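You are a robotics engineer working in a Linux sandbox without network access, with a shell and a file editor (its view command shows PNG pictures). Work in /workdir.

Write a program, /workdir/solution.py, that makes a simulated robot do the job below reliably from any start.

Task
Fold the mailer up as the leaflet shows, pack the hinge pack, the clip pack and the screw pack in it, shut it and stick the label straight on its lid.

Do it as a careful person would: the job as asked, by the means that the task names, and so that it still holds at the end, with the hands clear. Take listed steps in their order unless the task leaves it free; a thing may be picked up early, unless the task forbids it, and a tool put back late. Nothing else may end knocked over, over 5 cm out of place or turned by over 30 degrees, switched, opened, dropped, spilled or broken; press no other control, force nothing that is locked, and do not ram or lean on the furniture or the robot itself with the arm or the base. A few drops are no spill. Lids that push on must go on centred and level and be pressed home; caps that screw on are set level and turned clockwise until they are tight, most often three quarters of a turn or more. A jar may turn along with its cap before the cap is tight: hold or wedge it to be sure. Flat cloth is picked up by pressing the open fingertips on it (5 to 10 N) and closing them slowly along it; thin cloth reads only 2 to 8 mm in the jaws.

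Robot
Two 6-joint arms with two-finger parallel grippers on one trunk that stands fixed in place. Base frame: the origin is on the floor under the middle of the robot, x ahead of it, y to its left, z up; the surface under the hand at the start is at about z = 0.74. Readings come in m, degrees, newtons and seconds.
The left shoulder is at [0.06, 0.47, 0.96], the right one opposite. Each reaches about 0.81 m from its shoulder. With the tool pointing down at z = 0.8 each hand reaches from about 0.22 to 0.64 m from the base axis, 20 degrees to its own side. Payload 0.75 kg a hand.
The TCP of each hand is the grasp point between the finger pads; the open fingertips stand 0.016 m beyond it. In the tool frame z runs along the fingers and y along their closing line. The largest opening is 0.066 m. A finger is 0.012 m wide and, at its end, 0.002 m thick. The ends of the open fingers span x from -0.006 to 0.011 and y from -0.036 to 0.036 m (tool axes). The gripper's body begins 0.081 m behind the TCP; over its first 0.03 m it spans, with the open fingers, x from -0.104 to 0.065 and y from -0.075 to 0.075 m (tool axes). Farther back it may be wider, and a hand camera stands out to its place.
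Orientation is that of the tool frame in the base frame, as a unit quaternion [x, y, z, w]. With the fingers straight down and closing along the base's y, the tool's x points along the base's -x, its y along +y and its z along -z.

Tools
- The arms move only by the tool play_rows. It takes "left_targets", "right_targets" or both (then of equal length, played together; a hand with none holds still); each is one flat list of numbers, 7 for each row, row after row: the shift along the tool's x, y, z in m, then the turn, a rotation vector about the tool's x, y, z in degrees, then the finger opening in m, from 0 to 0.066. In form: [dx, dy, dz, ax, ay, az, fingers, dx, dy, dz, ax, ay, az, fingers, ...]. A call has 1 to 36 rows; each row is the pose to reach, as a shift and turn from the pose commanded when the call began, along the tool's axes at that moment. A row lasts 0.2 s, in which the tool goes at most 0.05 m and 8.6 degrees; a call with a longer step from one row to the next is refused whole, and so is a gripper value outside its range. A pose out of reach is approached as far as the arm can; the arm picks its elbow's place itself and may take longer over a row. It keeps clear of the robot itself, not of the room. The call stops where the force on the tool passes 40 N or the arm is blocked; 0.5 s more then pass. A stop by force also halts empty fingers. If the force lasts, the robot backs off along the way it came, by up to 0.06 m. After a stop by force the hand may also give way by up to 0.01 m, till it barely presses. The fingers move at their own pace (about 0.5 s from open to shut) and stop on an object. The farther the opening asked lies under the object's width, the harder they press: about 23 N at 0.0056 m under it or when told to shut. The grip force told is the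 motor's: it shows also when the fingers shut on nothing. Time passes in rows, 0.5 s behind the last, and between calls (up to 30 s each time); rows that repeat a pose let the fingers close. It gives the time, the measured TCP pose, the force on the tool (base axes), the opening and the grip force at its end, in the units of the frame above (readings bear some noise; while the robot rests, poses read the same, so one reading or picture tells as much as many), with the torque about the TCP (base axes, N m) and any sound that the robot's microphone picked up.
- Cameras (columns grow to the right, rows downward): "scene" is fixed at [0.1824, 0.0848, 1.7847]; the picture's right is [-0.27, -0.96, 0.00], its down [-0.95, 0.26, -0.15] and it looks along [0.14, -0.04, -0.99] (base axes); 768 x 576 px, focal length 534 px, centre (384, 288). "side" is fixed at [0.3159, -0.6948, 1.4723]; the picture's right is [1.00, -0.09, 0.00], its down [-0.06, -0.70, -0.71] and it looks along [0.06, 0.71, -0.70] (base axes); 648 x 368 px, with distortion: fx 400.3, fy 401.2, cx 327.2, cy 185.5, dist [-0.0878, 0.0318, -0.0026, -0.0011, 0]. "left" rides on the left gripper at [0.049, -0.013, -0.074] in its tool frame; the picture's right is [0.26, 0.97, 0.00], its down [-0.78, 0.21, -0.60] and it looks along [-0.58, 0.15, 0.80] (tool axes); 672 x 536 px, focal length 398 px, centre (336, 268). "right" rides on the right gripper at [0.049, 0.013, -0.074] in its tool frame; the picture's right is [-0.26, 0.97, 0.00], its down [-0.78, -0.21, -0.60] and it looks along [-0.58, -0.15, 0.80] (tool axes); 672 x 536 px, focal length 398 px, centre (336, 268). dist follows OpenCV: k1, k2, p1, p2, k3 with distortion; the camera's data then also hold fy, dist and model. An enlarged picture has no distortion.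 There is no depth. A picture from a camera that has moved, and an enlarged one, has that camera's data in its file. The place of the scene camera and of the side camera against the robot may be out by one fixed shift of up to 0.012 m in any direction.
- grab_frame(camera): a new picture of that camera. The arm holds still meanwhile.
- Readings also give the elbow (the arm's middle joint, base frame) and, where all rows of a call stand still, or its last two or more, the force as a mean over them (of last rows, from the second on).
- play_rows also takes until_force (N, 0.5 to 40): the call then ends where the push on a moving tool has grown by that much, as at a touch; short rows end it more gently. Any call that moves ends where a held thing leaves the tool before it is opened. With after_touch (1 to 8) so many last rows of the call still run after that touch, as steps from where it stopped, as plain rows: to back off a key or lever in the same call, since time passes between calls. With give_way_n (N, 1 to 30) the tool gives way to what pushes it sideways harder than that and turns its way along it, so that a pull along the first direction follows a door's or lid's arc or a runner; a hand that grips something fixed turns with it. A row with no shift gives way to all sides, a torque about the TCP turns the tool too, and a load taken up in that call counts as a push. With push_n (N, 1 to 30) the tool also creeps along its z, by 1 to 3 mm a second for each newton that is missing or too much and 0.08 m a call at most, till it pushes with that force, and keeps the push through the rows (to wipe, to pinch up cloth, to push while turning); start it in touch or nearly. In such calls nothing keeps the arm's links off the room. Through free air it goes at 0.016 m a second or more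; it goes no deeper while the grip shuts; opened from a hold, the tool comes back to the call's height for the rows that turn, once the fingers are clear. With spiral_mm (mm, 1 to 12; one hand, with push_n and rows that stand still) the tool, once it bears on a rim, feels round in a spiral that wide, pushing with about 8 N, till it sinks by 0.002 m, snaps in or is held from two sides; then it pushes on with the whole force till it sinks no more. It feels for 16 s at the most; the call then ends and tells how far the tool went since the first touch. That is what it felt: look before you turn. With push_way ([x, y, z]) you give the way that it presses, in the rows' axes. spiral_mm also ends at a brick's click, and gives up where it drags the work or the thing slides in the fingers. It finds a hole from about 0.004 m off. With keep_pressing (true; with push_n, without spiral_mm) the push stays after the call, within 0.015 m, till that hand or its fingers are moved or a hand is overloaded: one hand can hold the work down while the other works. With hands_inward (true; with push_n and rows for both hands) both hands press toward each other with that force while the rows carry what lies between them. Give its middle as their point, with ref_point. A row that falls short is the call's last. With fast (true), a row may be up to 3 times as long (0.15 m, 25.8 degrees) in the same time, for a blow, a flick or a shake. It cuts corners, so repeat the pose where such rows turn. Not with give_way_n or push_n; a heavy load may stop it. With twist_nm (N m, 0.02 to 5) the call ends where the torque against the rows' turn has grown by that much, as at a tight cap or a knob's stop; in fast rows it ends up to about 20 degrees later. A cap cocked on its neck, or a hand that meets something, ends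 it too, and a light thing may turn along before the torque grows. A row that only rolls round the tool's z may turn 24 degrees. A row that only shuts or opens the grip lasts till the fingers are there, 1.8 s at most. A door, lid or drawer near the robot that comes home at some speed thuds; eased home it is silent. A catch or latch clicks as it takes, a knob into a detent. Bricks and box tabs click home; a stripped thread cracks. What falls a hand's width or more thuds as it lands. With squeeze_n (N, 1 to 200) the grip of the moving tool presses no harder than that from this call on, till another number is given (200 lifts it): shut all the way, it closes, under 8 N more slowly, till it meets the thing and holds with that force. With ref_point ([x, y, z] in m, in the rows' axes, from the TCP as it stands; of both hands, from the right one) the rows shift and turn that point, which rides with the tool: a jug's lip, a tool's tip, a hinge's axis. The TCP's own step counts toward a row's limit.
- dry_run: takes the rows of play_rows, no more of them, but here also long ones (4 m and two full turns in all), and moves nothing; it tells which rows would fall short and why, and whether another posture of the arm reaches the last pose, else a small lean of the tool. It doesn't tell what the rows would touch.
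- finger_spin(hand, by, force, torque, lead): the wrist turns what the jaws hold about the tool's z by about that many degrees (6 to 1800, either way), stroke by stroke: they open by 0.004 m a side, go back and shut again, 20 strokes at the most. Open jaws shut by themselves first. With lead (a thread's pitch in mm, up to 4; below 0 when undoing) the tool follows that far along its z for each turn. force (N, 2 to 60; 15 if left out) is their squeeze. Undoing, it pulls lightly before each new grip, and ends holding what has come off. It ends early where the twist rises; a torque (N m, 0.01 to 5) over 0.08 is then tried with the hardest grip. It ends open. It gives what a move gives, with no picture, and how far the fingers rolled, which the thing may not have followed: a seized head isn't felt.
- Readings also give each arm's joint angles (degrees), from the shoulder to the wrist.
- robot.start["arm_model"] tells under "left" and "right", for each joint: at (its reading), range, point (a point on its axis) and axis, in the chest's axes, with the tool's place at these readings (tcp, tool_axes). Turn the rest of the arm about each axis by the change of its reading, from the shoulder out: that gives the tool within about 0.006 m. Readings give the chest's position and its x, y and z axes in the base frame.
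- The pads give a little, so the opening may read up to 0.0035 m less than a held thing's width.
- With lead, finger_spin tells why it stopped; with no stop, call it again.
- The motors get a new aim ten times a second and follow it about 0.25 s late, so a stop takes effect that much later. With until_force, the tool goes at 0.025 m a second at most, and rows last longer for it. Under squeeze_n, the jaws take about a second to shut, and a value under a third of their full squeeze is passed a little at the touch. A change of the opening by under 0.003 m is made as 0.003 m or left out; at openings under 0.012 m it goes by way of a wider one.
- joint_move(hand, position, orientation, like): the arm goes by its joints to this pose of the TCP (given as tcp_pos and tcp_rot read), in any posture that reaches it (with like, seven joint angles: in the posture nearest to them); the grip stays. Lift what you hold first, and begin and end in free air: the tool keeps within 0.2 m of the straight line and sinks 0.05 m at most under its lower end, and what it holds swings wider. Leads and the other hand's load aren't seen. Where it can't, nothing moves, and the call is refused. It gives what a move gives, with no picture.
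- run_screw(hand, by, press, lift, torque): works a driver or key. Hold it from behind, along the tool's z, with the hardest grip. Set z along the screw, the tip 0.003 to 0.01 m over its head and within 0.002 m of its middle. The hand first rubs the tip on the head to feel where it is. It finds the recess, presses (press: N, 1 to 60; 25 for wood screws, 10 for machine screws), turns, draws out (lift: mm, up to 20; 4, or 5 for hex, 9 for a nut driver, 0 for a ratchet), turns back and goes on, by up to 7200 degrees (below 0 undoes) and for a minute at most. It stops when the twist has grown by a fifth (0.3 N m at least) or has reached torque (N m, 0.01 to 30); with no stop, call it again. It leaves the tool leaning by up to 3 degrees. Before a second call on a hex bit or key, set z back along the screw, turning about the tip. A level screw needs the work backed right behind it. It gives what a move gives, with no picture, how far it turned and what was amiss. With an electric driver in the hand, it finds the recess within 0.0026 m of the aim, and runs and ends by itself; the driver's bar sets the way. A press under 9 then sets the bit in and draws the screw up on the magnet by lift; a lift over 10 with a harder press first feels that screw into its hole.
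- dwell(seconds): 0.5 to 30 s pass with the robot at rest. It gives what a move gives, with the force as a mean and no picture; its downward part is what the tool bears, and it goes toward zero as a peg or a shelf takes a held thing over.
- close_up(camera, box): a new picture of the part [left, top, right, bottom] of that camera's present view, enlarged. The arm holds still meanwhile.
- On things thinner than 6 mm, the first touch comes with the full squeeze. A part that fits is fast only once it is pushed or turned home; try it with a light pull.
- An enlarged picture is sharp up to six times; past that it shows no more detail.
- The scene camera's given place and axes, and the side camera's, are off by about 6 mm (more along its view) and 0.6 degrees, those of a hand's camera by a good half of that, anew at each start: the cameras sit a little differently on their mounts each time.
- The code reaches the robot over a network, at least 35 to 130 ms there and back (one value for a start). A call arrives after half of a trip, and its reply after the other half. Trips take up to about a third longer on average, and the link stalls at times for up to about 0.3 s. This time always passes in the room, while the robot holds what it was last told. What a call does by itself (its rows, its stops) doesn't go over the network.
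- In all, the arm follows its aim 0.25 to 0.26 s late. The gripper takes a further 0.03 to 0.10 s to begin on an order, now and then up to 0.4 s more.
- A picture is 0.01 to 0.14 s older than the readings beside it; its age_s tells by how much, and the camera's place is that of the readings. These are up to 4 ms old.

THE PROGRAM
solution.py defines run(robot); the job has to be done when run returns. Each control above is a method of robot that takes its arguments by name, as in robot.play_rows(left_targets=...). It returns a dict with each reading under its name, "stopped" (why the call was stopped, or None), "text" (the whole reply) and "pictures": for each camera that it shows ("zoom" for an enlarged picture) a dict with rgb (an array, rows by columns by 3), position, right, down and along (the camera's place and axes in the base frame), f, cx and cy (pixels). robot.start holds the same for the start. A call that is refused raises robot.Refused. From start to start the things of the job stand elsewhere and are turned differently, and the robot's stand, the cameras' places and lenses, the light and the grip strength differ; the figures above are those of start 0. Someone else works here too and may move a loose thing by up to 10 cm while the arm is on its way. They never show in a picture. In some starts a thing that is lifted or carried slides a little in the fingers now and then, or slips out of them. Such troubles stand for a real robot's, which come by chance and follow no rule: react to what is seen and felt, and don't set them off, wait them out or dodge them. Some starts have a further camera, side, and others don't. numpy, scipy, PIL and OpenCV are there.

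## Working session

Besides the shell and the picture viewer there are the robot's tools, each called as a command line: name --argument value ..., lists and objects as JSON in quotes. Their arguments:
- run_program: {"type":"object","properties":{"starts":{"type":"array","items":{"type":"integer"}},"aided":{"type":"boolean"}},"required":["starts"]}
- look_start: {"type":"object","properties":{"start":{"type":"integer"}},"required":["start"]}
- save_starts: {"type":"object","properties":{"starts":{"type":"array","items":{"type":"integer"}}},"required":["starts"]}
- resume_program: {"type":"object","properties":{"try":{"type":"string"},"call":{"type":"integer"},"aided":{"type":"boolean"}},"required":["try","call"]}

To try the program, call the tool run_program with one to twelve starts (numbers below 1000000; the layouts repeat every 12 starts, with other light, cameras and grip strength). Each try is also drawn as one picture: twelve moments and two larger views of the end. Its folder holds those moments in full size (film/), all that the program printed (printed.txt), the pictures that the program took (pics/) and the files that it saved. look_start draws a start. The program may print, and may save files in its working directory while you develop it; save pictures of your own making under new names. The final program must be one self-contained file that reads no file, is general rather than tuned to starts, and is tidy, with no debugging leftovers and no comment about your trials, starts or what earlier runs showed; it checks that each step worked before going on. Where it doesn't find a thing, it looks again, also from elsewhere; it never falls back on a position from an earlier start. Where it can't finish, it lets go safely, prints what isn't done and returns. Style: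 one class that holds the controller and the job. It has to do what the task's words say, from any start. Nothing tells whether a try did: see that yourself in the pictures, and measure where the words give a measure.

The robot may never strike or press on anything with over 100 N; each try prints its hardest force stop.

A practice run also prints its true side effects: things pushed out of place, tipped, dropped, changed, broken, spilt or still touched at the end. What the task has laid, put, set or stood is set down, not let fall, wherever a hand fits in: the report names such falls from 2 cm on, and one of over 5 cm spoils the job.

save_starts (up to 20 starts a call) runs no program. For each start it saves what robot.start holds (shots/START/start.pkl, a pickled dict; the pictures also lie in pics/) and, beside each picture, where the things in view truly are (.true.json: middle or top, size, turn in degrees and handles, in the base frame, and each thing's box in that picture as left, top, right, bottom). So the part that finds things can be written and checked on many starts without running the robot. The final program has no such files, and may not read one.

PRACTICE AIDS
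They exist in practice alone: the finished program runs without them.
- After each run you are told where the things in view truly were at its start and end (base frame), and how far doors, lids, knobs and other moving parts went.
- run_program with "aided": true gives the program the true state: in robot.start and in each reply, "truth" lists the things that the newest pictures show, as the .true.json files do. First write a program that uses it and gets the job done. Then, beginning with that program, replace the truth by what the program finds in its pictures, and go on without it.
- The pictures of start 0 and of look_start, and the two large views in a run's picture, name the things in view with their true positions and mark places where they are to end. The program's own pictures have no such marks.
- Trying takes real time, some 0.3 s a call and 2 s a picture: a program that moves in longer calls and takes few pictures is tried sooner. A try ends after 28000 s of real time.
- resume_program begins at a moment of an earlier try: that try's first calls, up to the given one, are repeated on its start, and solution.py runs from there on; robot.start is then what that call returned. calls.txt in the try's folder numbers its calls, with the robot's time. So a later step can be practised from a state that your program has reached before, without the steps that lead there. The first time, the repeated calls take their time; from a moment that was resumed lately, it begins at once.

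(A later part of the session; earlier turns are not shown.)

```bash
cd /workdir && ls && wc -l src/*.py && cat src/a_head.py
```

```text
__pycache__
b.sh
dev
flt.sh
lr.sh
mk.sh
pics
runs
shots
solution.py
src
start0
tmp
  328 src/a_head.py
  211 src/b_ctl.py
  200 src/c_cal.py
   93 src/c_see.py
   94 src/d_place.py
   97 src/dev.py
  193 src/e_fold.py
   90 src/f_pack.py
   48 src/g_shut.py
 1354 total
"""Fold a roll-end mailer, pack three packs in it, shut it and label it."""
import re
from itertools import product

import cv2
import numpy as np
from scipy.ndimage import map_coordinates
from scipy.optimize import least_squares
from scipy.spatial.transform import Rotation

A = np.array
HANDS = ("left", "right")
SIDE = {"left": -1, "right": 1}     # the end of the mailer (sign of its x) that a hand serves
OTHER = {"left": "right", "right": "left"}

# Lengths are in mm and angles in degrees. The mailer's frame has its origin on the table
# under the middle of the floor, x along the long side and y towards the lid.
TABLE = 740.0
TIP = A([1.5, 0, 16])               # middle of the finger ends, in the tool frame
JOINT_MIN = A([-175, -104, 2, -175, 0, -175.0])
JOINT_MAX = A([175, 70, 178, 175, 126, 175.0])
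STIFFNESS = A([43, 265, 227, 10.4, 37, 10.4])   # N m per radian
# How far out an arm may be: its joint zeros, its shoulder, the seat of its fingers and its camera's mount.
ARM_SPREAD = A([1, 0.7, 0.7, 3, 3, 4, 5, 5, 3, 2.5, 2.5, 2.5, 0.4, 0.4, 0.1, 4, 4, 4, 1, 1, 1])
# A finger: half its width and its thickness at the end, and the slopes of its four faces.
FINGER = (4.92, 2.02, 0.09, 0.425, 0.35, 0.2)
# A hand as boxes, from its fingertips: three stretches of the shut fingers, rail, the two cameras, body.
HAND_BOXES = A([((-10, -9, -20), (8, 9, 0)), ((-20, -20, -50), (14, 20, -20)), ((-30, -36, -97), (20, 36, -50)),
                ((-35, -76, -125), (20, 76, -97)), ((30, -24, -112), (64, 24, -82)), ((-115, -22, -160), (-40, 22, -97)),
                ((-38, -32, -250), (38, 32, -125))])
HAND = np.vstack([np.stack(np.meshgrid(*(np.linspace(a, b, 2 + (b - a) // 20) for a, b in zip(*box))), -1).reshape(-1, 3)
                  for box in HAND_BOXES])
# What stands round the work place: the edge of the robot's stand and the leaflet.
ROOM = A([(180, y, 833) for y in range(-600, 600, 15)]
         + [(615 + 0.45 * z, y, TABLE + z) for y in range(-300, 300, 20) for z in range(0, 260, 20)])
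# Azimuth, pitch, roll and place of the right hand for calibration; the left hand mirrors them.
SURVEY = [(230, 80, 0, 160, 140, 70), (200, 50, 0, -40, 100, 110), (110, 60, -120, 180, -20, 150),
          (160, 80, 30, 160, -60, 80), (160, 40, 150, 220, -20, 150), (220, 40, 150, 140, 20, 150),
          (140, 50, 120, -80, 160, 110), (110, 50, 0, 40, 20, 110)]
UP = A([0, 0, 1.0])
SET = 0.6                           # the share of a fold that a crease keeps when it is held a while
HOME = A([338, -15.0])              # where the middle of the mailer's floor is brought
# Each pack: its strongest colour and by how much at least, its size, and its place on the mailer's floor.
PACKS = {"hinge pack": (2, 0.28, (70, 42, 17), (46, 6)), "clip pack": (1, 0.2, (70, 36, 17), (-49, 6)),
         "screw pack": (0, 0.45, (55, 36, 17), (-3, 6))}
CUBE = A(list(product((-0.5, 0.5), (-0.5, 0.5), (0, 1))))


def turn(axis, angle):
    c, s = np.cos(np.radians(angle)), np.sin(np.radians(angle))
    return A({"x": [[1, 0, 0], [0, c, -s], [0, s, c]], "y": [[c, 0, s], [0, 1, 0], [-s, 0, c]],
              "z": [[c, -s, 0], [s, c, 0], [0, 0, 1]]}[axis])


def rotation(vector):
    return Rotation.from_rotvec(vector, degrees=True).as_matrix()


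def rotvec(matrix):
    return Rotation.from_matrix(matrix).as_rotvec(degrees=True)


def norm(v):
    return np.linalg.norm(v, axis=-1)


def unit(v):
    return v / (norm(v)[..., None] + 1e-9)


def wrap(angle, period=360):
    return (angle + period / 2) % period - period / 2


def chain(hand, q):
    """Joint axes, joint points, fingertip place and tool axes for six joint angles."""
    m = SIDE[hand]
    shoulder = A([60, -470.0 * m, 960])
    r0 = turn("z", m * q[0])
    r1 = r0 @ turn("y", q[1])
    r2 = r1 @ turn("y", q[2])
    r3 = r2 @ turn("z", m * q[3])
    tool = r3 @ turn("y", q[4]) @ turn("z", m * q[5])
    elbow = shoulder + r1 @ A([60, 0, 300.0])
    wrist = elbow + 300 * r2[:, 2]
    axes = A([[0, 0, m], r0[:, 1], r0[:, 1], m * r2[:, 2], r3[:, 1], m * tool[:, 2]])
    return axes, A([shoulder, shoulder, elbow, wrist, wrist, wrist]), wrist + tool @ (TIP + [0, 0, 200]), tool


def forward(hand, q):
    return chain(hand, q)[2:]


def inverse(hand, place, tool):
    """The joint angles that put the fingertips there, with the elbow up and the wrist bent down, or None."""
    m = SIDE[hand]
    w = place - tool @ (TIP + [0, 0, 200]) - [60, -470.0 * m, 960]
    upper, out = np.hypot(60, 300), np.hypot(w[0], w[1])
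    c = (w @ w - upper ** 2 - 300 ** 2) / (600 * upper)
    if abs(c) > 1:
        return None
    bend, kink = np.arccos(c), np.arctan2(60, 300)
    lean = np.arctan2(out, w[2]) - np.arctan2(300 * np.sin(bend), upper + 300 * np.cos(bend))
    q0, q1, q2 = np.degrees([np.arctan2(w[1], w[0]), lean - kink, bend + kink])
    r = (turn("z", q0) @ turn("y", q1 + q2)).T @ tool
    q3, q4, q5 = np.degrees([np.arctan2(r[1, 2], r[0, 2]), np.arccos(np.clip(r[2, 2], -1, 1)), np.arctan2(r[2, 1], -r[2, 0])])
    q = A([m * q0, q1, q2, m * q3, q4, m * q5])
    return q if (q >= JOINT_MIN).all() and (q <= JOINT_MAX).all() else None


def yielding(hand, q, force):
    """Per joint: how far it yields to gravity and to the tool's push, and its friction band."""
    axes, points, tip, tool = chain(hand, q)
    shoulder, elbow, wrist = points[1:4]
    masses = [(1, 0.8, shoulder + 0.7 * (elbow - shoulder)), (2, 0.55, elbow + 0.6 * (wrist - elbow)),
              (4, 0.15, wrist + 45 * tool[:, 2]), (5, 0.59, wrist + tool @ A([-27, 0, 111]))]
    load = np.zeros(6)
    for last, mass, centre in masses:
        load[:last + 1] += (axes * np.cross(centre - points, [0, 0, -0.00981 * mass])).sum(1)[:last + 1]
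    push = (axes * np.cross(tip - points, force / 1000)).sum(1)
    sag = A([0, 0.175, 0.183, 0.35, 0.22, 0]) * load
    band = A([0.27, 0.155, 0.122, 0.17, 0.17, 0.29]) + A([0, 0.091, 0.112, 0, 0, 0]) * abs(load)
    return sag - np.degrees(push / STIFFNESS), band


def pointing(azimuth, pitch, roll=0):
    """Tool axes that point at that azimuth and so far below level; at roll 0 the jaws close level."""
    return turn("z", azimuth) @ turn("y", 90 + pitch) @ turn("z", roll)


def clearance(points, place, tool, opening=0):
    """How far a hand in this pose stays from the nearest of these points."""
    points = (points - place) @ tool
    wider = np.outer([1, 1, 1, 0, 0, 0, 0], [0, opening / 2, 0])
    beyond = np.maximum(HAND_BOXES[:, 0] - wider - points[:, None], points[:, None] - HAND_BOXES[:, 1] - wider)
    return norm(beyond.clip(0)).min()


def posed(hand, place, azimuth, pitch, roll=0):
    """A place and tool axes given for the right hand, mirrored if it is the left one."""
    m = SIDE[hand]
    return A(place, float) * [m, 1, 1], pointing(90 + m * (azimuth - 90), pitch, m * roll)


# The die-cut blank: half its outline, and the slots in its floor.
HALF = [(0, -98), (6, -99.5), (10, -104), (11.5, -109), (95.5, -109), (95.5, -107.3), (119.5, -105.5),
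        (145, -91.5), (145, -60.5), (140.5, -56.5), (98, -56.5), (98, -54), (104, -55.3), (153.3, -55.3),
        (153.3, -51.8), (160.5, -51.5), (212.7, -48.5), (212.7, -39), (215.7, -36.5), (215.7, -20),
        (212.7, -17.5), (212.7, 17.5), (215.7, 20), (215.7, 36.5), (212.7, 39), (212.7, 48.5), (160.5, 51.5),
        (153.3, 51.8), (153.3, 55.3), (104, 55.3), (98, 54), (98, 56.5), (140.5, 56.5), (145, 60.5), (145, 91.5),
        (119.5, 105.5), (95.5, 107.3), (95.5, 109), (87.5, 109), (87.5, 111), (99, 114), (108, 120.5),
        (116.5, 130), (126, 143), (132.7, 155), (132.7, 190.5), (87.5, 206), (87.5, 213), (82, 213), (82, 238),
        (80.5, 246), (75.5, 253.5), (68.5, 258.5), (60, 260.5), (0, 260.5)]
OUTLINE = A(HALF + [(-x, y) for x, y in HALF[-2:0:-1]])
SLOTS = [A([(x - 2.2, y - 11), (x - 2.2, y + 11), (x + 2.2, y + 11), (x + 2.2, y - 11)])
         for x in (-91.3, 91.3) for y in (-28, 28)]


# The panels of the right half: parent, a point of the crease, the way outward from it, and the outline.
SHAPES = {
    "floor": (None, (0, 0), (0, 0), [(98, -54), (98, 54)]),
    "front": ("floor", (0, -54), (0, -1), [(0, -98), (6, -99.5), (11.5, -109), (95.5, -109), (95.5, -54)]),
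    "back": ("floor", (0, 54), (0, 1), [(95.5, 54), (95.5, 109)]),
    "lid": ("back", (0, 109), (0, 1), [(87.5, 109), (87.5, 213)]),
    "tuck": ("lid", (0, 213), (0, 1), [(82, 213), (82, 238), (80.5, 246), (75.5, 253.5), (68.5, 258.5), (60, 260.5)]),
    "front ear": ("front", (95.5, 0), (1, 0), [(95.5, -107.3), (119.5, -105.5), (145, -91.5), (145, -60.5),
                                               (140.5, -56.5), (95.5, -56.5)]),
    "back ear": ("back", (95.5, 0), (1, 0), [(95.5, 56.5), (140.5, 56.5), (145, 60.5), (145, 91.5), (119.5, 105.5),
                                             (95.5, 107.3)]),
    "wing": ("lid", (87.5, 0), (1, 0), [(87.5, 111), (99, 114), (108, 120.5), (116.5, 130), (126, 143), (132.7, 155),
                                        (132.7, 190.5), (87.5, 206)]),
    "outer": ("floor", (98, 0), (1, 0), [(98, -55), (153.3, -55.3), (153.3, 55.3), (98, 55)]),
    "top": ("outer", (153.3, 0), (1, 0), [(153.3, -51.8), (160.3, -51.5), (160.3, 51.5), (153.3, 51.8)]),
    "inner": ("top", (160.3, 0), (1, 0), [(160.3, -51.5), (212.7, -48.5), (212.7, 48.5), (160.3, 51.5)]),
}


def flat_panels():
    """Each panel's parent, hinge point, way outward and outline; side panels go by (name, side)."""
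    found = {}
    for name, (parent, point, outward, outline) in SHAPES.items():
        for side in ((-1, 1) if outward[0] else (0,)):
            key, flip = ((name, side), [side, 1]) if side else (name, [1, 1])
            shape = A(outline) * flip if side else np.vstack([outline, A(outline)[::-1] * [-1, 1]])
            found[key] = (parent if parent in found else (parent, side), np.r_[A(point) * flip, 1.5], A(outward) * flip, shape)
    return found


PANELS = flat_panels()
# The cut edges of each panel, as pairs of points in the middle of the card's thickness.
CUTS = {key: A([[(*a, 1.5), (*b, 1.5)] for a, b in zip(shape, np.roll(shape, -1, 0))
                if norm(b - a) > 4 and cv2.pointPolygonTest(OUTLINE.astype(np.float32), tuple((a + b) / 2), True) < 1.5]).reshape(-1, 2, 3)
        for key, (*_, shape) in PANELS.items()}


def dots(shape, pitch):
    """Points that cover a polygon."""
    low, high = shape.min(0), shape.max(0)
    grid = product(*(np.linspace(a, b, 2 + int((b - a) / pitch)) for a, b in zip(low, high)))
    return A([*shape, *(p for p in grid if cv2.pointPolygonTest(shape.astype(np.float32), p, True) > -1)])


DOTS = {key: dots(shape, 12) for key, (*_, shape) in PANELS.items()}
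# Points round each panel: the panel's number, the place on the flat blank and the way along the rim.
RIM_PANEL, RIM, RIM_ALONG = map(A, zip(*(
    (k, [*point, 1.5], [*unit(b - a), 0]) for k, (*_, shape) in enumerate(PANELS.values())
    for a, b in zip(shape, np.roll(shape, -1, 0)) for point in np.linspace(a, b, 1 + round(norm(b - a) / 5))[1:-1])))


def panels(folds):
    """Axes, shift and flat outline of each panel for these crease angles."""
    found = {}
    for key, (parent, hinge, outward, shape) in PANELS.items():
        axes, shift = found.get(parent, (np.eye(3), np.zeros(3)))[:2]
        fold = turn("y", -outward[0] * folds.get(key, 0)) if outward[0] else turn("x", outward[1] * folds.get(key, 0))
        found[key] = (axes @ fold, shift + axes @ (hinge - fold @ hinge), shape)
    return found


def spot(folds, panel, x, y, z=1.5):
    """Where a point of the flat blank comes to lie."""
    axes, shift, _ = panels(folds)[panel]
    return axes @ [x, y, z] + shift


# Strokes of the right hand that fold a panel; the left hand mirrors them. Each row: the crease's angle; the
# point that the finger touches, as on the flat blank; azimuth, pitch and roll of the hand; its opening; its push.
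PAGE = [(0, 104, 180, 9.7, 180, 36, 90, 66, 0), (10, 104.5, 179, 16, 173, 24, 72, 66, 0.8),
        (20, 105, 178, 18.5, 171, 16, 60, 66, 1.1), (50, 105, 178, 18.5, 172, 16, 35, 66, 1.1),
        (90, 105, 178, 18.5, 168, 16, 10, 66, 1.1)]
BACK = [(40, 80, 185, 3, 187, 8, 45, 0, 1), (70, 80, 185, 5, 200, 10, 30, 0, 1), (90, 80, 185, 5, 205, 15, 20, 0, 1),
        (130, 80, 185, 6, 203, 35, 0, 0, 1), (170, 80, 185, 7, 198, 55, 0, 0, 1)]
BACK_LOW = [(70, 70, 122, -3, 207, 27, 40, 0, 1.7), (95, 70, 122, -2.5, 217, 33, 40, 0, 1.7),
            (125, 70, 122, -2, 226, 36, 40, 0, 1.7), (152, 70, 122, -1.5, 226, 38, 40, 0, 1.9)]
FRONT = [(20, -25, -97, -14.5, 135, 76, 135, 66, 2.3), (50, -25, -92, -7, 135, 76, 135, 66, 2.3),
         (75, -25, -91, 0, 135, 76, 135, 66, 2.8), (90, -25, -92, 0, 132, 72, 126, 66, 3.2),
         (125, -25, -93, 0, 130, 64, 112, 66, 3.2), (160, -25, -94, 0, 130, 62, 106, 66, 3.4)]
EARS = {"front ear": [(0, 133, -81, -3, 178, 42, 120, 0, 0.9), (45, 133, -81, -2.5, 170, 41, 120, 0, 0.9),
                      (90, 133, -81, -2.5, 169, 40, 112, 0, 0.9), (120, 133, -81, -2.5, 175, 41, 100, 0, 0.9),
                      (150, 133, -81, -2.5, 184, 42, 110, 0, 0.9)],
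        "back ear": [(0, 133, 81, -3, 202, 47, 100, 0, 0.9), (45, 133, 81, -2.5, 188, 40, 100, 0, 0.9),
                     (90, 133, 81, -2.5, 172, 39, 80, 0, 0.9), (150, 133, 81, -2.5, 157, 39, 80, 0, 0.9)]}
WING = [(0, 123, 170, -3, 208, 22, -90, 0, 1.8), (30, 123, 170, -2.5, 200, 22, -90, 0, 1.8),
        (90, 123, 170, -2.5, 180, 22, -90, 0, 1.8), (145, 123, 170, -2.5, 160, 22, -90, 0, 1.8),
        (170, 123, 170, -2.5, 149, 22, -90, 0, 1.8)]
NUDGE = {"back": BACK_LOW, "front": [(0, 76, -100, -3, 90, 75, 0, 0, 0.6)]}
# Strokes that fold a side, in the plane across its creases. Each row: x and z of the finger that works; pitch
# and opening of the hand; the push along x and z. RAISE works with the lower finger and ROLL with the upper one.
RAISE = [(216, 45, 80, 66, 0, 0), (216, 7, 80, 66, 0, 0), (203, 8, 80, 66, -0.8, 0), (196, 19, 80, 66, -1.5, 0.3),
         (186, 30, 80, 66, -1.5, 0.3), (162, 59, 78, 66, -1.2, 0.1), (131, 81, 72, 50, -1.1, -0.1),
         (95, 88, 69, 40, -1, -0.5), (66, 81, 69, 36, -1, -1), (58, 66, 69, 36, -0.7, -1.6), (57, 52, 69, 36, -0.3, -1.7)]
ROLL = [(152, 100, 69, 46, 0, 0), (140, 67, 69, 46, 0, 0), (128, 67, 69, 46, -0.5, 0), (105, 72, 69, 46, -1.2, -0.3),
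        (80, 69, 69, 46, -1.2, -0.8), (56, 65, 69, 46, -2.5, -1), (63, 57, 76, 37, -2.5, -2.5), (69, 51, 82, 30, -2.5, -4),
        (70, 44, 86, 29, -2, -4), (70, 30, 88, 29, -1.5, -4), (70, 12, 89, 29, -0.5, -4), (71, 12, 89, 28, 0, 0)]
PINCH = [(x, 12, 89, opening, 0, 0) for x, opening in ((78, 21), (83, 16), (87, 12), (89, 9), (89, 6))]
# The stroke that shuts the lid, with the far finger on the lid and the near one on the tuck flap. Each row: the
# lid's angle; y of the far finger, as on the flat blank; pitch and opening of the hand; the push along y and z.
SHUT = [(-7, 196, 97, 66, 0, 0), (15, 196, 97, 66, -1.3, -0.4), (42, 196, 97, 66, -1, -0.9), (48, 183, 97, 62, 0, -2),
        (50, 183, 96, 53, -1, -1.2), (51, 183, 88, 48, 0.2, -1.5), (52, 183, 80, 43, 1.4, -1.9),
        (53, 183, 69, 36, 2.2, -2.4), (60, 183, 62, 36, 2.5, -2.1), (68, 183, 55, 36, 2.8, -1.8),
        (71, 183, 68, 58, -0.5, -2), (80, 185, 75, 58, -0.3, -3), (91, 188, 78, 58, 0, -8)]


def blank_edges():
    """Points on the blank's plain edges, their outward normals, and which of them belong to slots."""
    points, normals, slot = [], [], []
    for k, polygon in enumerate([OUTLINE] + SLOTS):
        for a, b in zip(polygon, np.roll(polygon, -1, 0)):
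            length, (x, y) = norm(b - a), abs(a + b) / 2
            if length < 8 or x > 214 or (97 < x < 146 and 53 < y < 58):
                continue
            t = (b - a) / length
            for u in np.linspace(2, length - 2, max(2, int(length / 4))):
                points.append([*(a + t * u), 3])
                normals.append([t[1], -t[0], 0])
                slot.append(k > 0)
    return A(points), A(normals), A(slot)


EDGE, EDGE_OUT, EDGE_SLOT = blank_edges()


class View:
    """A picture with its pinhole camera: axes (right, down, along as columns) and place."""

    def __init__(self, picture):
        self.rgb = picture["rgb"]
        self.f, self.centre = picture["f"], A([picture["cx"], picture["cy"]])
        u, _, v = np.linalg.svd(np.c_[picture["right"], picture["down"], picture["along"]])
        self.axes, self.place = u @ v, 1000 * A(picture["position"], float)
        self.soft = cv2.GaussianBlur(self.rgb.astype(np.float32), (0, 0), 0.7)

    def pixel(self, points):
        q = (points - self.place) @ self.axes
        return self.centre + self.f * q[..., :2] / np.maximum(q[..., 2:], 1.0)

    def point(self, pixels, height):
        """Where the rays through these pixels meet a level plane."""
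        ray = np.concatenate([(pixels - self.centre) / self.f, np.ones_like(pixels[..., :1])], -1) @ self.axes.T
        return self.place + ray * (height - self.place[2]) / ray[..., 2:]

    def holds(self, pixels, margin=4):
        return ((pixels > margin) & (pixels < A(self.rgb.shape[1::-1]) - margin)).all(-1)

    def edges(self, image, points, along, outward, reach, hidden=None, ridge=False):
        """Seeks the sharpest fall of `image` across each edge point, or its ridge, within `reach` pixels.

        Gives the pixels found, the edge normals in the picture and the size of the fall."""
        at = self.pixel(points)
        t = self.pixel(points + along) - at
        n = np.c_[t[:, 1], -t[:, 0]] / (norm(t)[:, None] + 1e-9)
        n *= np.sign(((self.pixel(points + outward) - at) * n).sum(1))[:, None]
        steps = np.arange(-reach - 2, reach + 2.01, 0.5)
        where = (at[:, None] + n[:, None] * steps[:, None] - 0.5).transpose(2, 0, 1)[::-1]
        value = map_coordinates(image, where, order=1, mode="nearest")
        fall, steps = value[:, 2:-2] if ridge else value[:, :-4] - value[:, 4:], steps[2:-2]
        if hidden is not None:
            fall *= map_coordinates(hidden, where, order=0, mode="nearest")[:, 2:-2] == 0
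        j = np.argmax(fall[:, 1:-1] * (1 - 0.3 * (steps[1:-1] / (reach + 1)) ** 2), 1) + 1
        before, peak, after = (fall[np.arange(len(j)), j + k] for k in (-1, 0, 1))
        shift = steps[j] + 0.5 * np.clip((before - after) / (2 * (before - 2 * peak + after) - 1e-9), -1, 1)
        return at + n * shift[:, None], n, peak * (self.holds(at) & (abs(shift) < reach))


class Trouble(Exception):
    """A step could not be done."""
```

```bash
cd /workdir && cat src/b_ctl.py
```

```text
class Job:
    # ------------------------------------------------------------------ the arms
    def __init__(self, robot):
        self.robot, self.now = robot, robot.start
        self.table = TABLE
        self.origin, self.yaw = A([350, 0, TABLE]), -90.0       # the mailer's frame
        self.zero = {h: np.zeros(6) for h in HANDS}             # true less read joint angles
        self.mount = {h: np.zeros(6) for h in HANDS}            # true less told place of a hand camera
        self.scene_fix = np.zeros(6)
        self.shift = {h: np.zeros(3) for h in HANDS}            # true less told place of a shoulder
        self.wrist = {h: np.zeros(6) for h in HANDS}            # true less told seat of the fingers
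        self.folds = dict.fromkeys(list(PANELS)[1:], 0.0)       # the angle of each crease
        self.room = ROOM                                        # points on other things, in the base frame
        self.grip = {h: 66.0 for h in HANDS}
        self.sent, self.goal, self.way, self.trim, self.push = {}, {}, {}, {}, {}
        self.adrift = set()                                     # hands whose command is not exactly known
        for h in HANDS:
            self.rest(h)
        self.scene = View(robot.start["pictures"]["scene"])

    def call(self, name, **arguments):
        reply = getattr(self.robot, name)(**arguments)
        if "left_tcp_pos" in reply:
            self.now = reply
        return reply

    def reading(self, h):
        tool = Rotation.from_quat(self.now[h + "_tcp_rot"]).as_matrix()
        return 1000 * A(self.now[h + "_tcp_pos"]) + tool @ TIP, tool

    def joints(self, h):
        """The joint angles as read, refined by the finer reading of the tool's pose."""
        coarse = np.delete(A(self.now[h + "_joint angles"], float), 2)
        fine = inverse(h, *self.reading(h))
        return fine if fine is not None and abs(fine - coarse).max() < 1 else coarse

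    def opening(self, h):
        return 1000 * self.now[h + "_opening"]

    def rest(self, h):
        """Takes the arm's present pose as its command, as the robot does after a stop."""
        self.sent[h], self.goal[h] = self.reading(h), self.joints(h)
        self.way[h], self.trim[h], self.push[h] = np.zeros(6), np.zeros(6), np.zeros(3)
        self.adrift.add(h)

    def anchor(self, h):
        """Rows are relative; in free air, this gives the hand the command that it is thought to have."""
        place, tool = self.sent[h]
        self.call("joint_move", hand=h, position=((place - tool @ TIP) / 1000).tolist(),
                  orientation=Rotation.from_matrix(tool).as_quat().tolist(), like=np.insert(self.goal[h], 2, 0).tolist())
        self.adrift.discard(h)

    def world(self, place):
        return self.origin + A(place, float) @ turn("z", self.yaw).T

    def local(self, place):
        return (A(place, float) - self.origin) @ turn("z", self.yaw)

    def true_pose(self, h, q):
        place, tool = forward(h, q + self.zero[h])
        return place + self.shift[h] + tool @ self.wrist[h][:3], tool @ rotation(self.wrist[h][3:])

    def pose_at(self, h, q):
        place, tool = self.true_pose(h, q)
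        return self.local(place), turn("z", -self.yaw) @ tool

    def pose(self, h):
        """Where the fingertips truly are, in the mailer's frame."""
        return self.pose_at(h, self.joints(h))

    def aim(self, h):
        return self.pose_at(h, self.goal[h])

    def lag(self, h):
        return self.pose(h)[0] - self.aim(h)[0]

    def solve(self, h, place, tool):
        tool = turn("z", self.yaw) @ tool @ rotation(-self.wrist[h][3:])
        q = inverse(h, self.world(place) - self.shift[h] - tool @ self.wrist[h][:3], tool)
        return None if q is None else q - self.zero[h]

    def easy(self, h, place, tool):
        """Whether a pose lies well within reach, with the wrist bent enough to be steered."""
        q = self.solve(h, place, tool)
        return q is not None and q[2] > 34 and q[4] > 24

    def path(self, h, stops, step=30, swing=6.5):
        """Rows (joints, opening, push) through stops of (place, tool axes, opening, push); None keeps one."""
        rows = []
        last = [*self.aim(h), self.grip[h], self.push[h]]
        for stop in stops:
            stop = list(stop) + [None] * 4
            new = [a if b is None else A(b, float) for a, b in zip(last, stop)]
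            spin = rotvec(last[1].T @ new[1])
            n = int(np.ceil(max(1, norm(new[0] - last[0]) / step, norm(spin) / swing, norm(new[3] - last[3]) / 4) - 1e-3))
            for u in np.arange(1, n + 1) / n:
                place = last[0] + u * (new[0] - last[0])
                q = self.solve(h, place, last[1] @ rotation(u * spin))
                if q is None:
                    raise Trouble(f"the {h} hand cannot reach {np.round(self.world(place))}")
                rows.append((q, float(new[2]), last[3] + u * (new[3] - last[3])))
            last = new
        return rows

    @staticmethod
    def sweep(h, q0, q1):
        """Joint angles, row by row, of a quick move through free air."""
        places, tools = zip(*(forward(h, q) for q in np.linspace(q0, q1, 11)))
        pace = max(norm(np.diff(places, axis=0)).max() / 72,
                   max(norm(rotvec(a.T @ b)) for a, b in zip(tools, tools[1:])) / 17)
        n = int(np.ceil(10 * pace)) + 1
        return [q0 + u * (q1 - q0) for u in (np.r_[0.5, np.arange(1.5, n - 1), n - 1] / (n - 1) if n > 1 else [1])]

    def obstacles(self, h):
        """Points on all that a hand has to keep clear of."""
        card = np.vstack([DOTS[key] @ axes[:, :2].T + shift + 1.5 * axes[:, 2]
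                          for key, (axes, shift, _) in panels(self.folds).items()])
        place, tool = self.aim(OTHER[h])
        return np.vstack([card[card[:, 2] > 6], place + HAND @ tool.T, self.local(self.room)])

    def route(self, h, place, tool, grip=None):
        """Rows that take the arm by its joints to a pose, with a detour where the direct way is not clear."""
        grip = self.grip[h] if grip is None else grip
        start, goal, points = self.goal[h], self.solve(h, place, tool), self.obstacles(h)
        if goal is None:
            raise Trouble(f"the {h} hand cannot reach {np.round(self.world(place))}")

        def near(q):
            place, tool = self.pose_at(h, q)
            ways = [(0, 0, 70), (0, -50, 90), (90 * SIDE[h], -30, 60), -90 * tool[:, 2], (0, -40, 170), (120 * SIDE[h], -60, 150)]
            return [q] + [v for v in (self.solve(h, place + way, tool) for way in ways) if v is not None]

        def risk(q0, q1):
            count = 2 + int(abs(q1 - q0).max() / 3)
            poses = [self.pose_at(h, q) for q in np.linspace(q0, q1, count)[1:-1]]
            return sum(max(0, 22 - min(clearance(points, *pose, max(grip, self.grip[h])), pose[0][2] + 5)) ** 2 / 20
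                       for pose in poses) + abs(q1 - q0).max() / 30

        legs = [(start, goal)]
        if risk(start, goal) > abs(goal - start).max() / 30 + 3:
            outs, ins = ([(risk(q, v), v) for v in near(q)] for q in (start, goal))
            (_, out), (_, into) = min(product(outs, ins), key=lambda p: p[0][0] + p[1][0] + risk(p[0][1], p[1][1]))
            legs = [(a, b) for a, b in ((start, out), (out, into), (into, goal)) if a is not b]
        rows = [q for a, b in legs for q in [*self.sweep(h, a, b), b]][:-1]
        return [(q, grip, np.zeros(3)) for q in rows]

    def play(self, plans, ways=None, resume=6, **options):
        """Plays rows for one hand or both, with each joint's sag and friction made up for."""
        count = max(map(len, plans.values()))
        for first in range(0, count, 36):
            targets = {}
            for h, plan in plans.items():
                origin, axes = self.sent[h]
                origin, targets[h + "_targets"] = origin - axes @ TIP, []
                for k in range(first, min(first + 36, count)):
                    q, self.grip[h], self.push[h] = plan[min(k, len(plan) - 1)]
                    self.way[h] = ways[h] if ways else np.clip(self.way[h] + (q - self.goal[h]) / 0.1, -1, 1)
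                    self.goal[h] = q
                    sag, band = yielding(h, q, turn("z", self.yaw) @ self.push[h])
                    place, tool = self.sent[h] = forward(h, q - sag + band * self.way[h] + self.trim[h])
                    shift = (place - tool @ TIP - origin) @ axes / 1000
                    targets[h + "_targets"] += [*map(float, shift), *map(float, rotvec(axes.T @ tool)),
                                                float(np.clip(self.grip[h] / 1000, 0, 0.066))]
            reply = self.call("play_rows", **targets, **options)
            if "held thing" in (reply["stopped"] or "") and resume:
                # Card that yields between the fingers is taken for a thing that slips: go on from there.
                done = first + int(re.search(r"row (\d+)", reply["stopped"])[1]) - 1
                self.sent, self.adrift = {h: self.reading(h) for h in HANDS}, set(HANDS)
                rest = {h: plans.get(h, [])[done:] or [(self.goal[h], self.grip[h], self.push[h])] for h in HANDS}
                return self.play(rest, resume=resume - 1, **options)
            astray = any(norm(self.lag(h)) > 35 + 5 * norm(self.push[h][:2]) for h in plans)
            if reply["stopped"] or "out of reach" in reply["text"] or astray:
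                for h in HANDS if reply["stopped"] else plans:
                    self.rest(h)
                raise Trouble(reply["stopped"] or "a hand fell short of its way")

    def go(self, h, *stops, step=30, swing=6.5, **options):
        """Takes a hand through stops. If the other holds the mailer down, it takes up the sideways push."""
        plans, other = {h: self.path(h, stops, step, swing)}, OTHER[h]
        if self.push[other][2] < -10:
            plans[other] = [(self.goal[other], self.grip[other], np.r_[-0.8 * push[:2], self.push[other][2]])
                            for *_, push in plans[h]]
        self.play(plans, **options)

    def fly(self, **poses):
        """Takes hands through free air to (place, tool axes[, opening])."""
        for h in poses:
            self.trim[h] = np.zeros(6)
        self.play({h: self.route(h, *pose) for h, pose in poses.items()}, fast=True)
        for h in self.adrift & set(poses):
            self.anchor(h)

    def settle(self, *hands, within=0.8, tries=4):
        """Trims the command of hands in free air till they stand where they should."""
        for _ in range(tries):
            plans, ways = {}, {}
            for h in (h for h in hands if norm(self.lag(h)) > within):
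                error = self.goal[h] - self.joints(h)
                error *= abs(error) > [0.04, 0.04, 0.05, 0.1, 0.1, 0.3]
                back = (error != 0) & (error * self.way[h] <= 0)
                self.trim[h] = self.trim[h] + np.clip(np.where(back, 0.5, 1) * error, -1, 1)
                plans[h], ways[h] = [(self.goal[h], self.grip[h], self.push[h])], np.where(back, np.sign(error), self.way[h])
            if not plans:
                break
            self.play(plans, ways)

    def park(self, *hands):
        """Takes hands up and aside, out of the scene camera's way."""
        self.fly(**{h: (self.local([300, -400 * SIDE[h], self.table + 230]),
                        pointing(55 * SIDE[h] - self.yaw, 75)) for h in hands})
```

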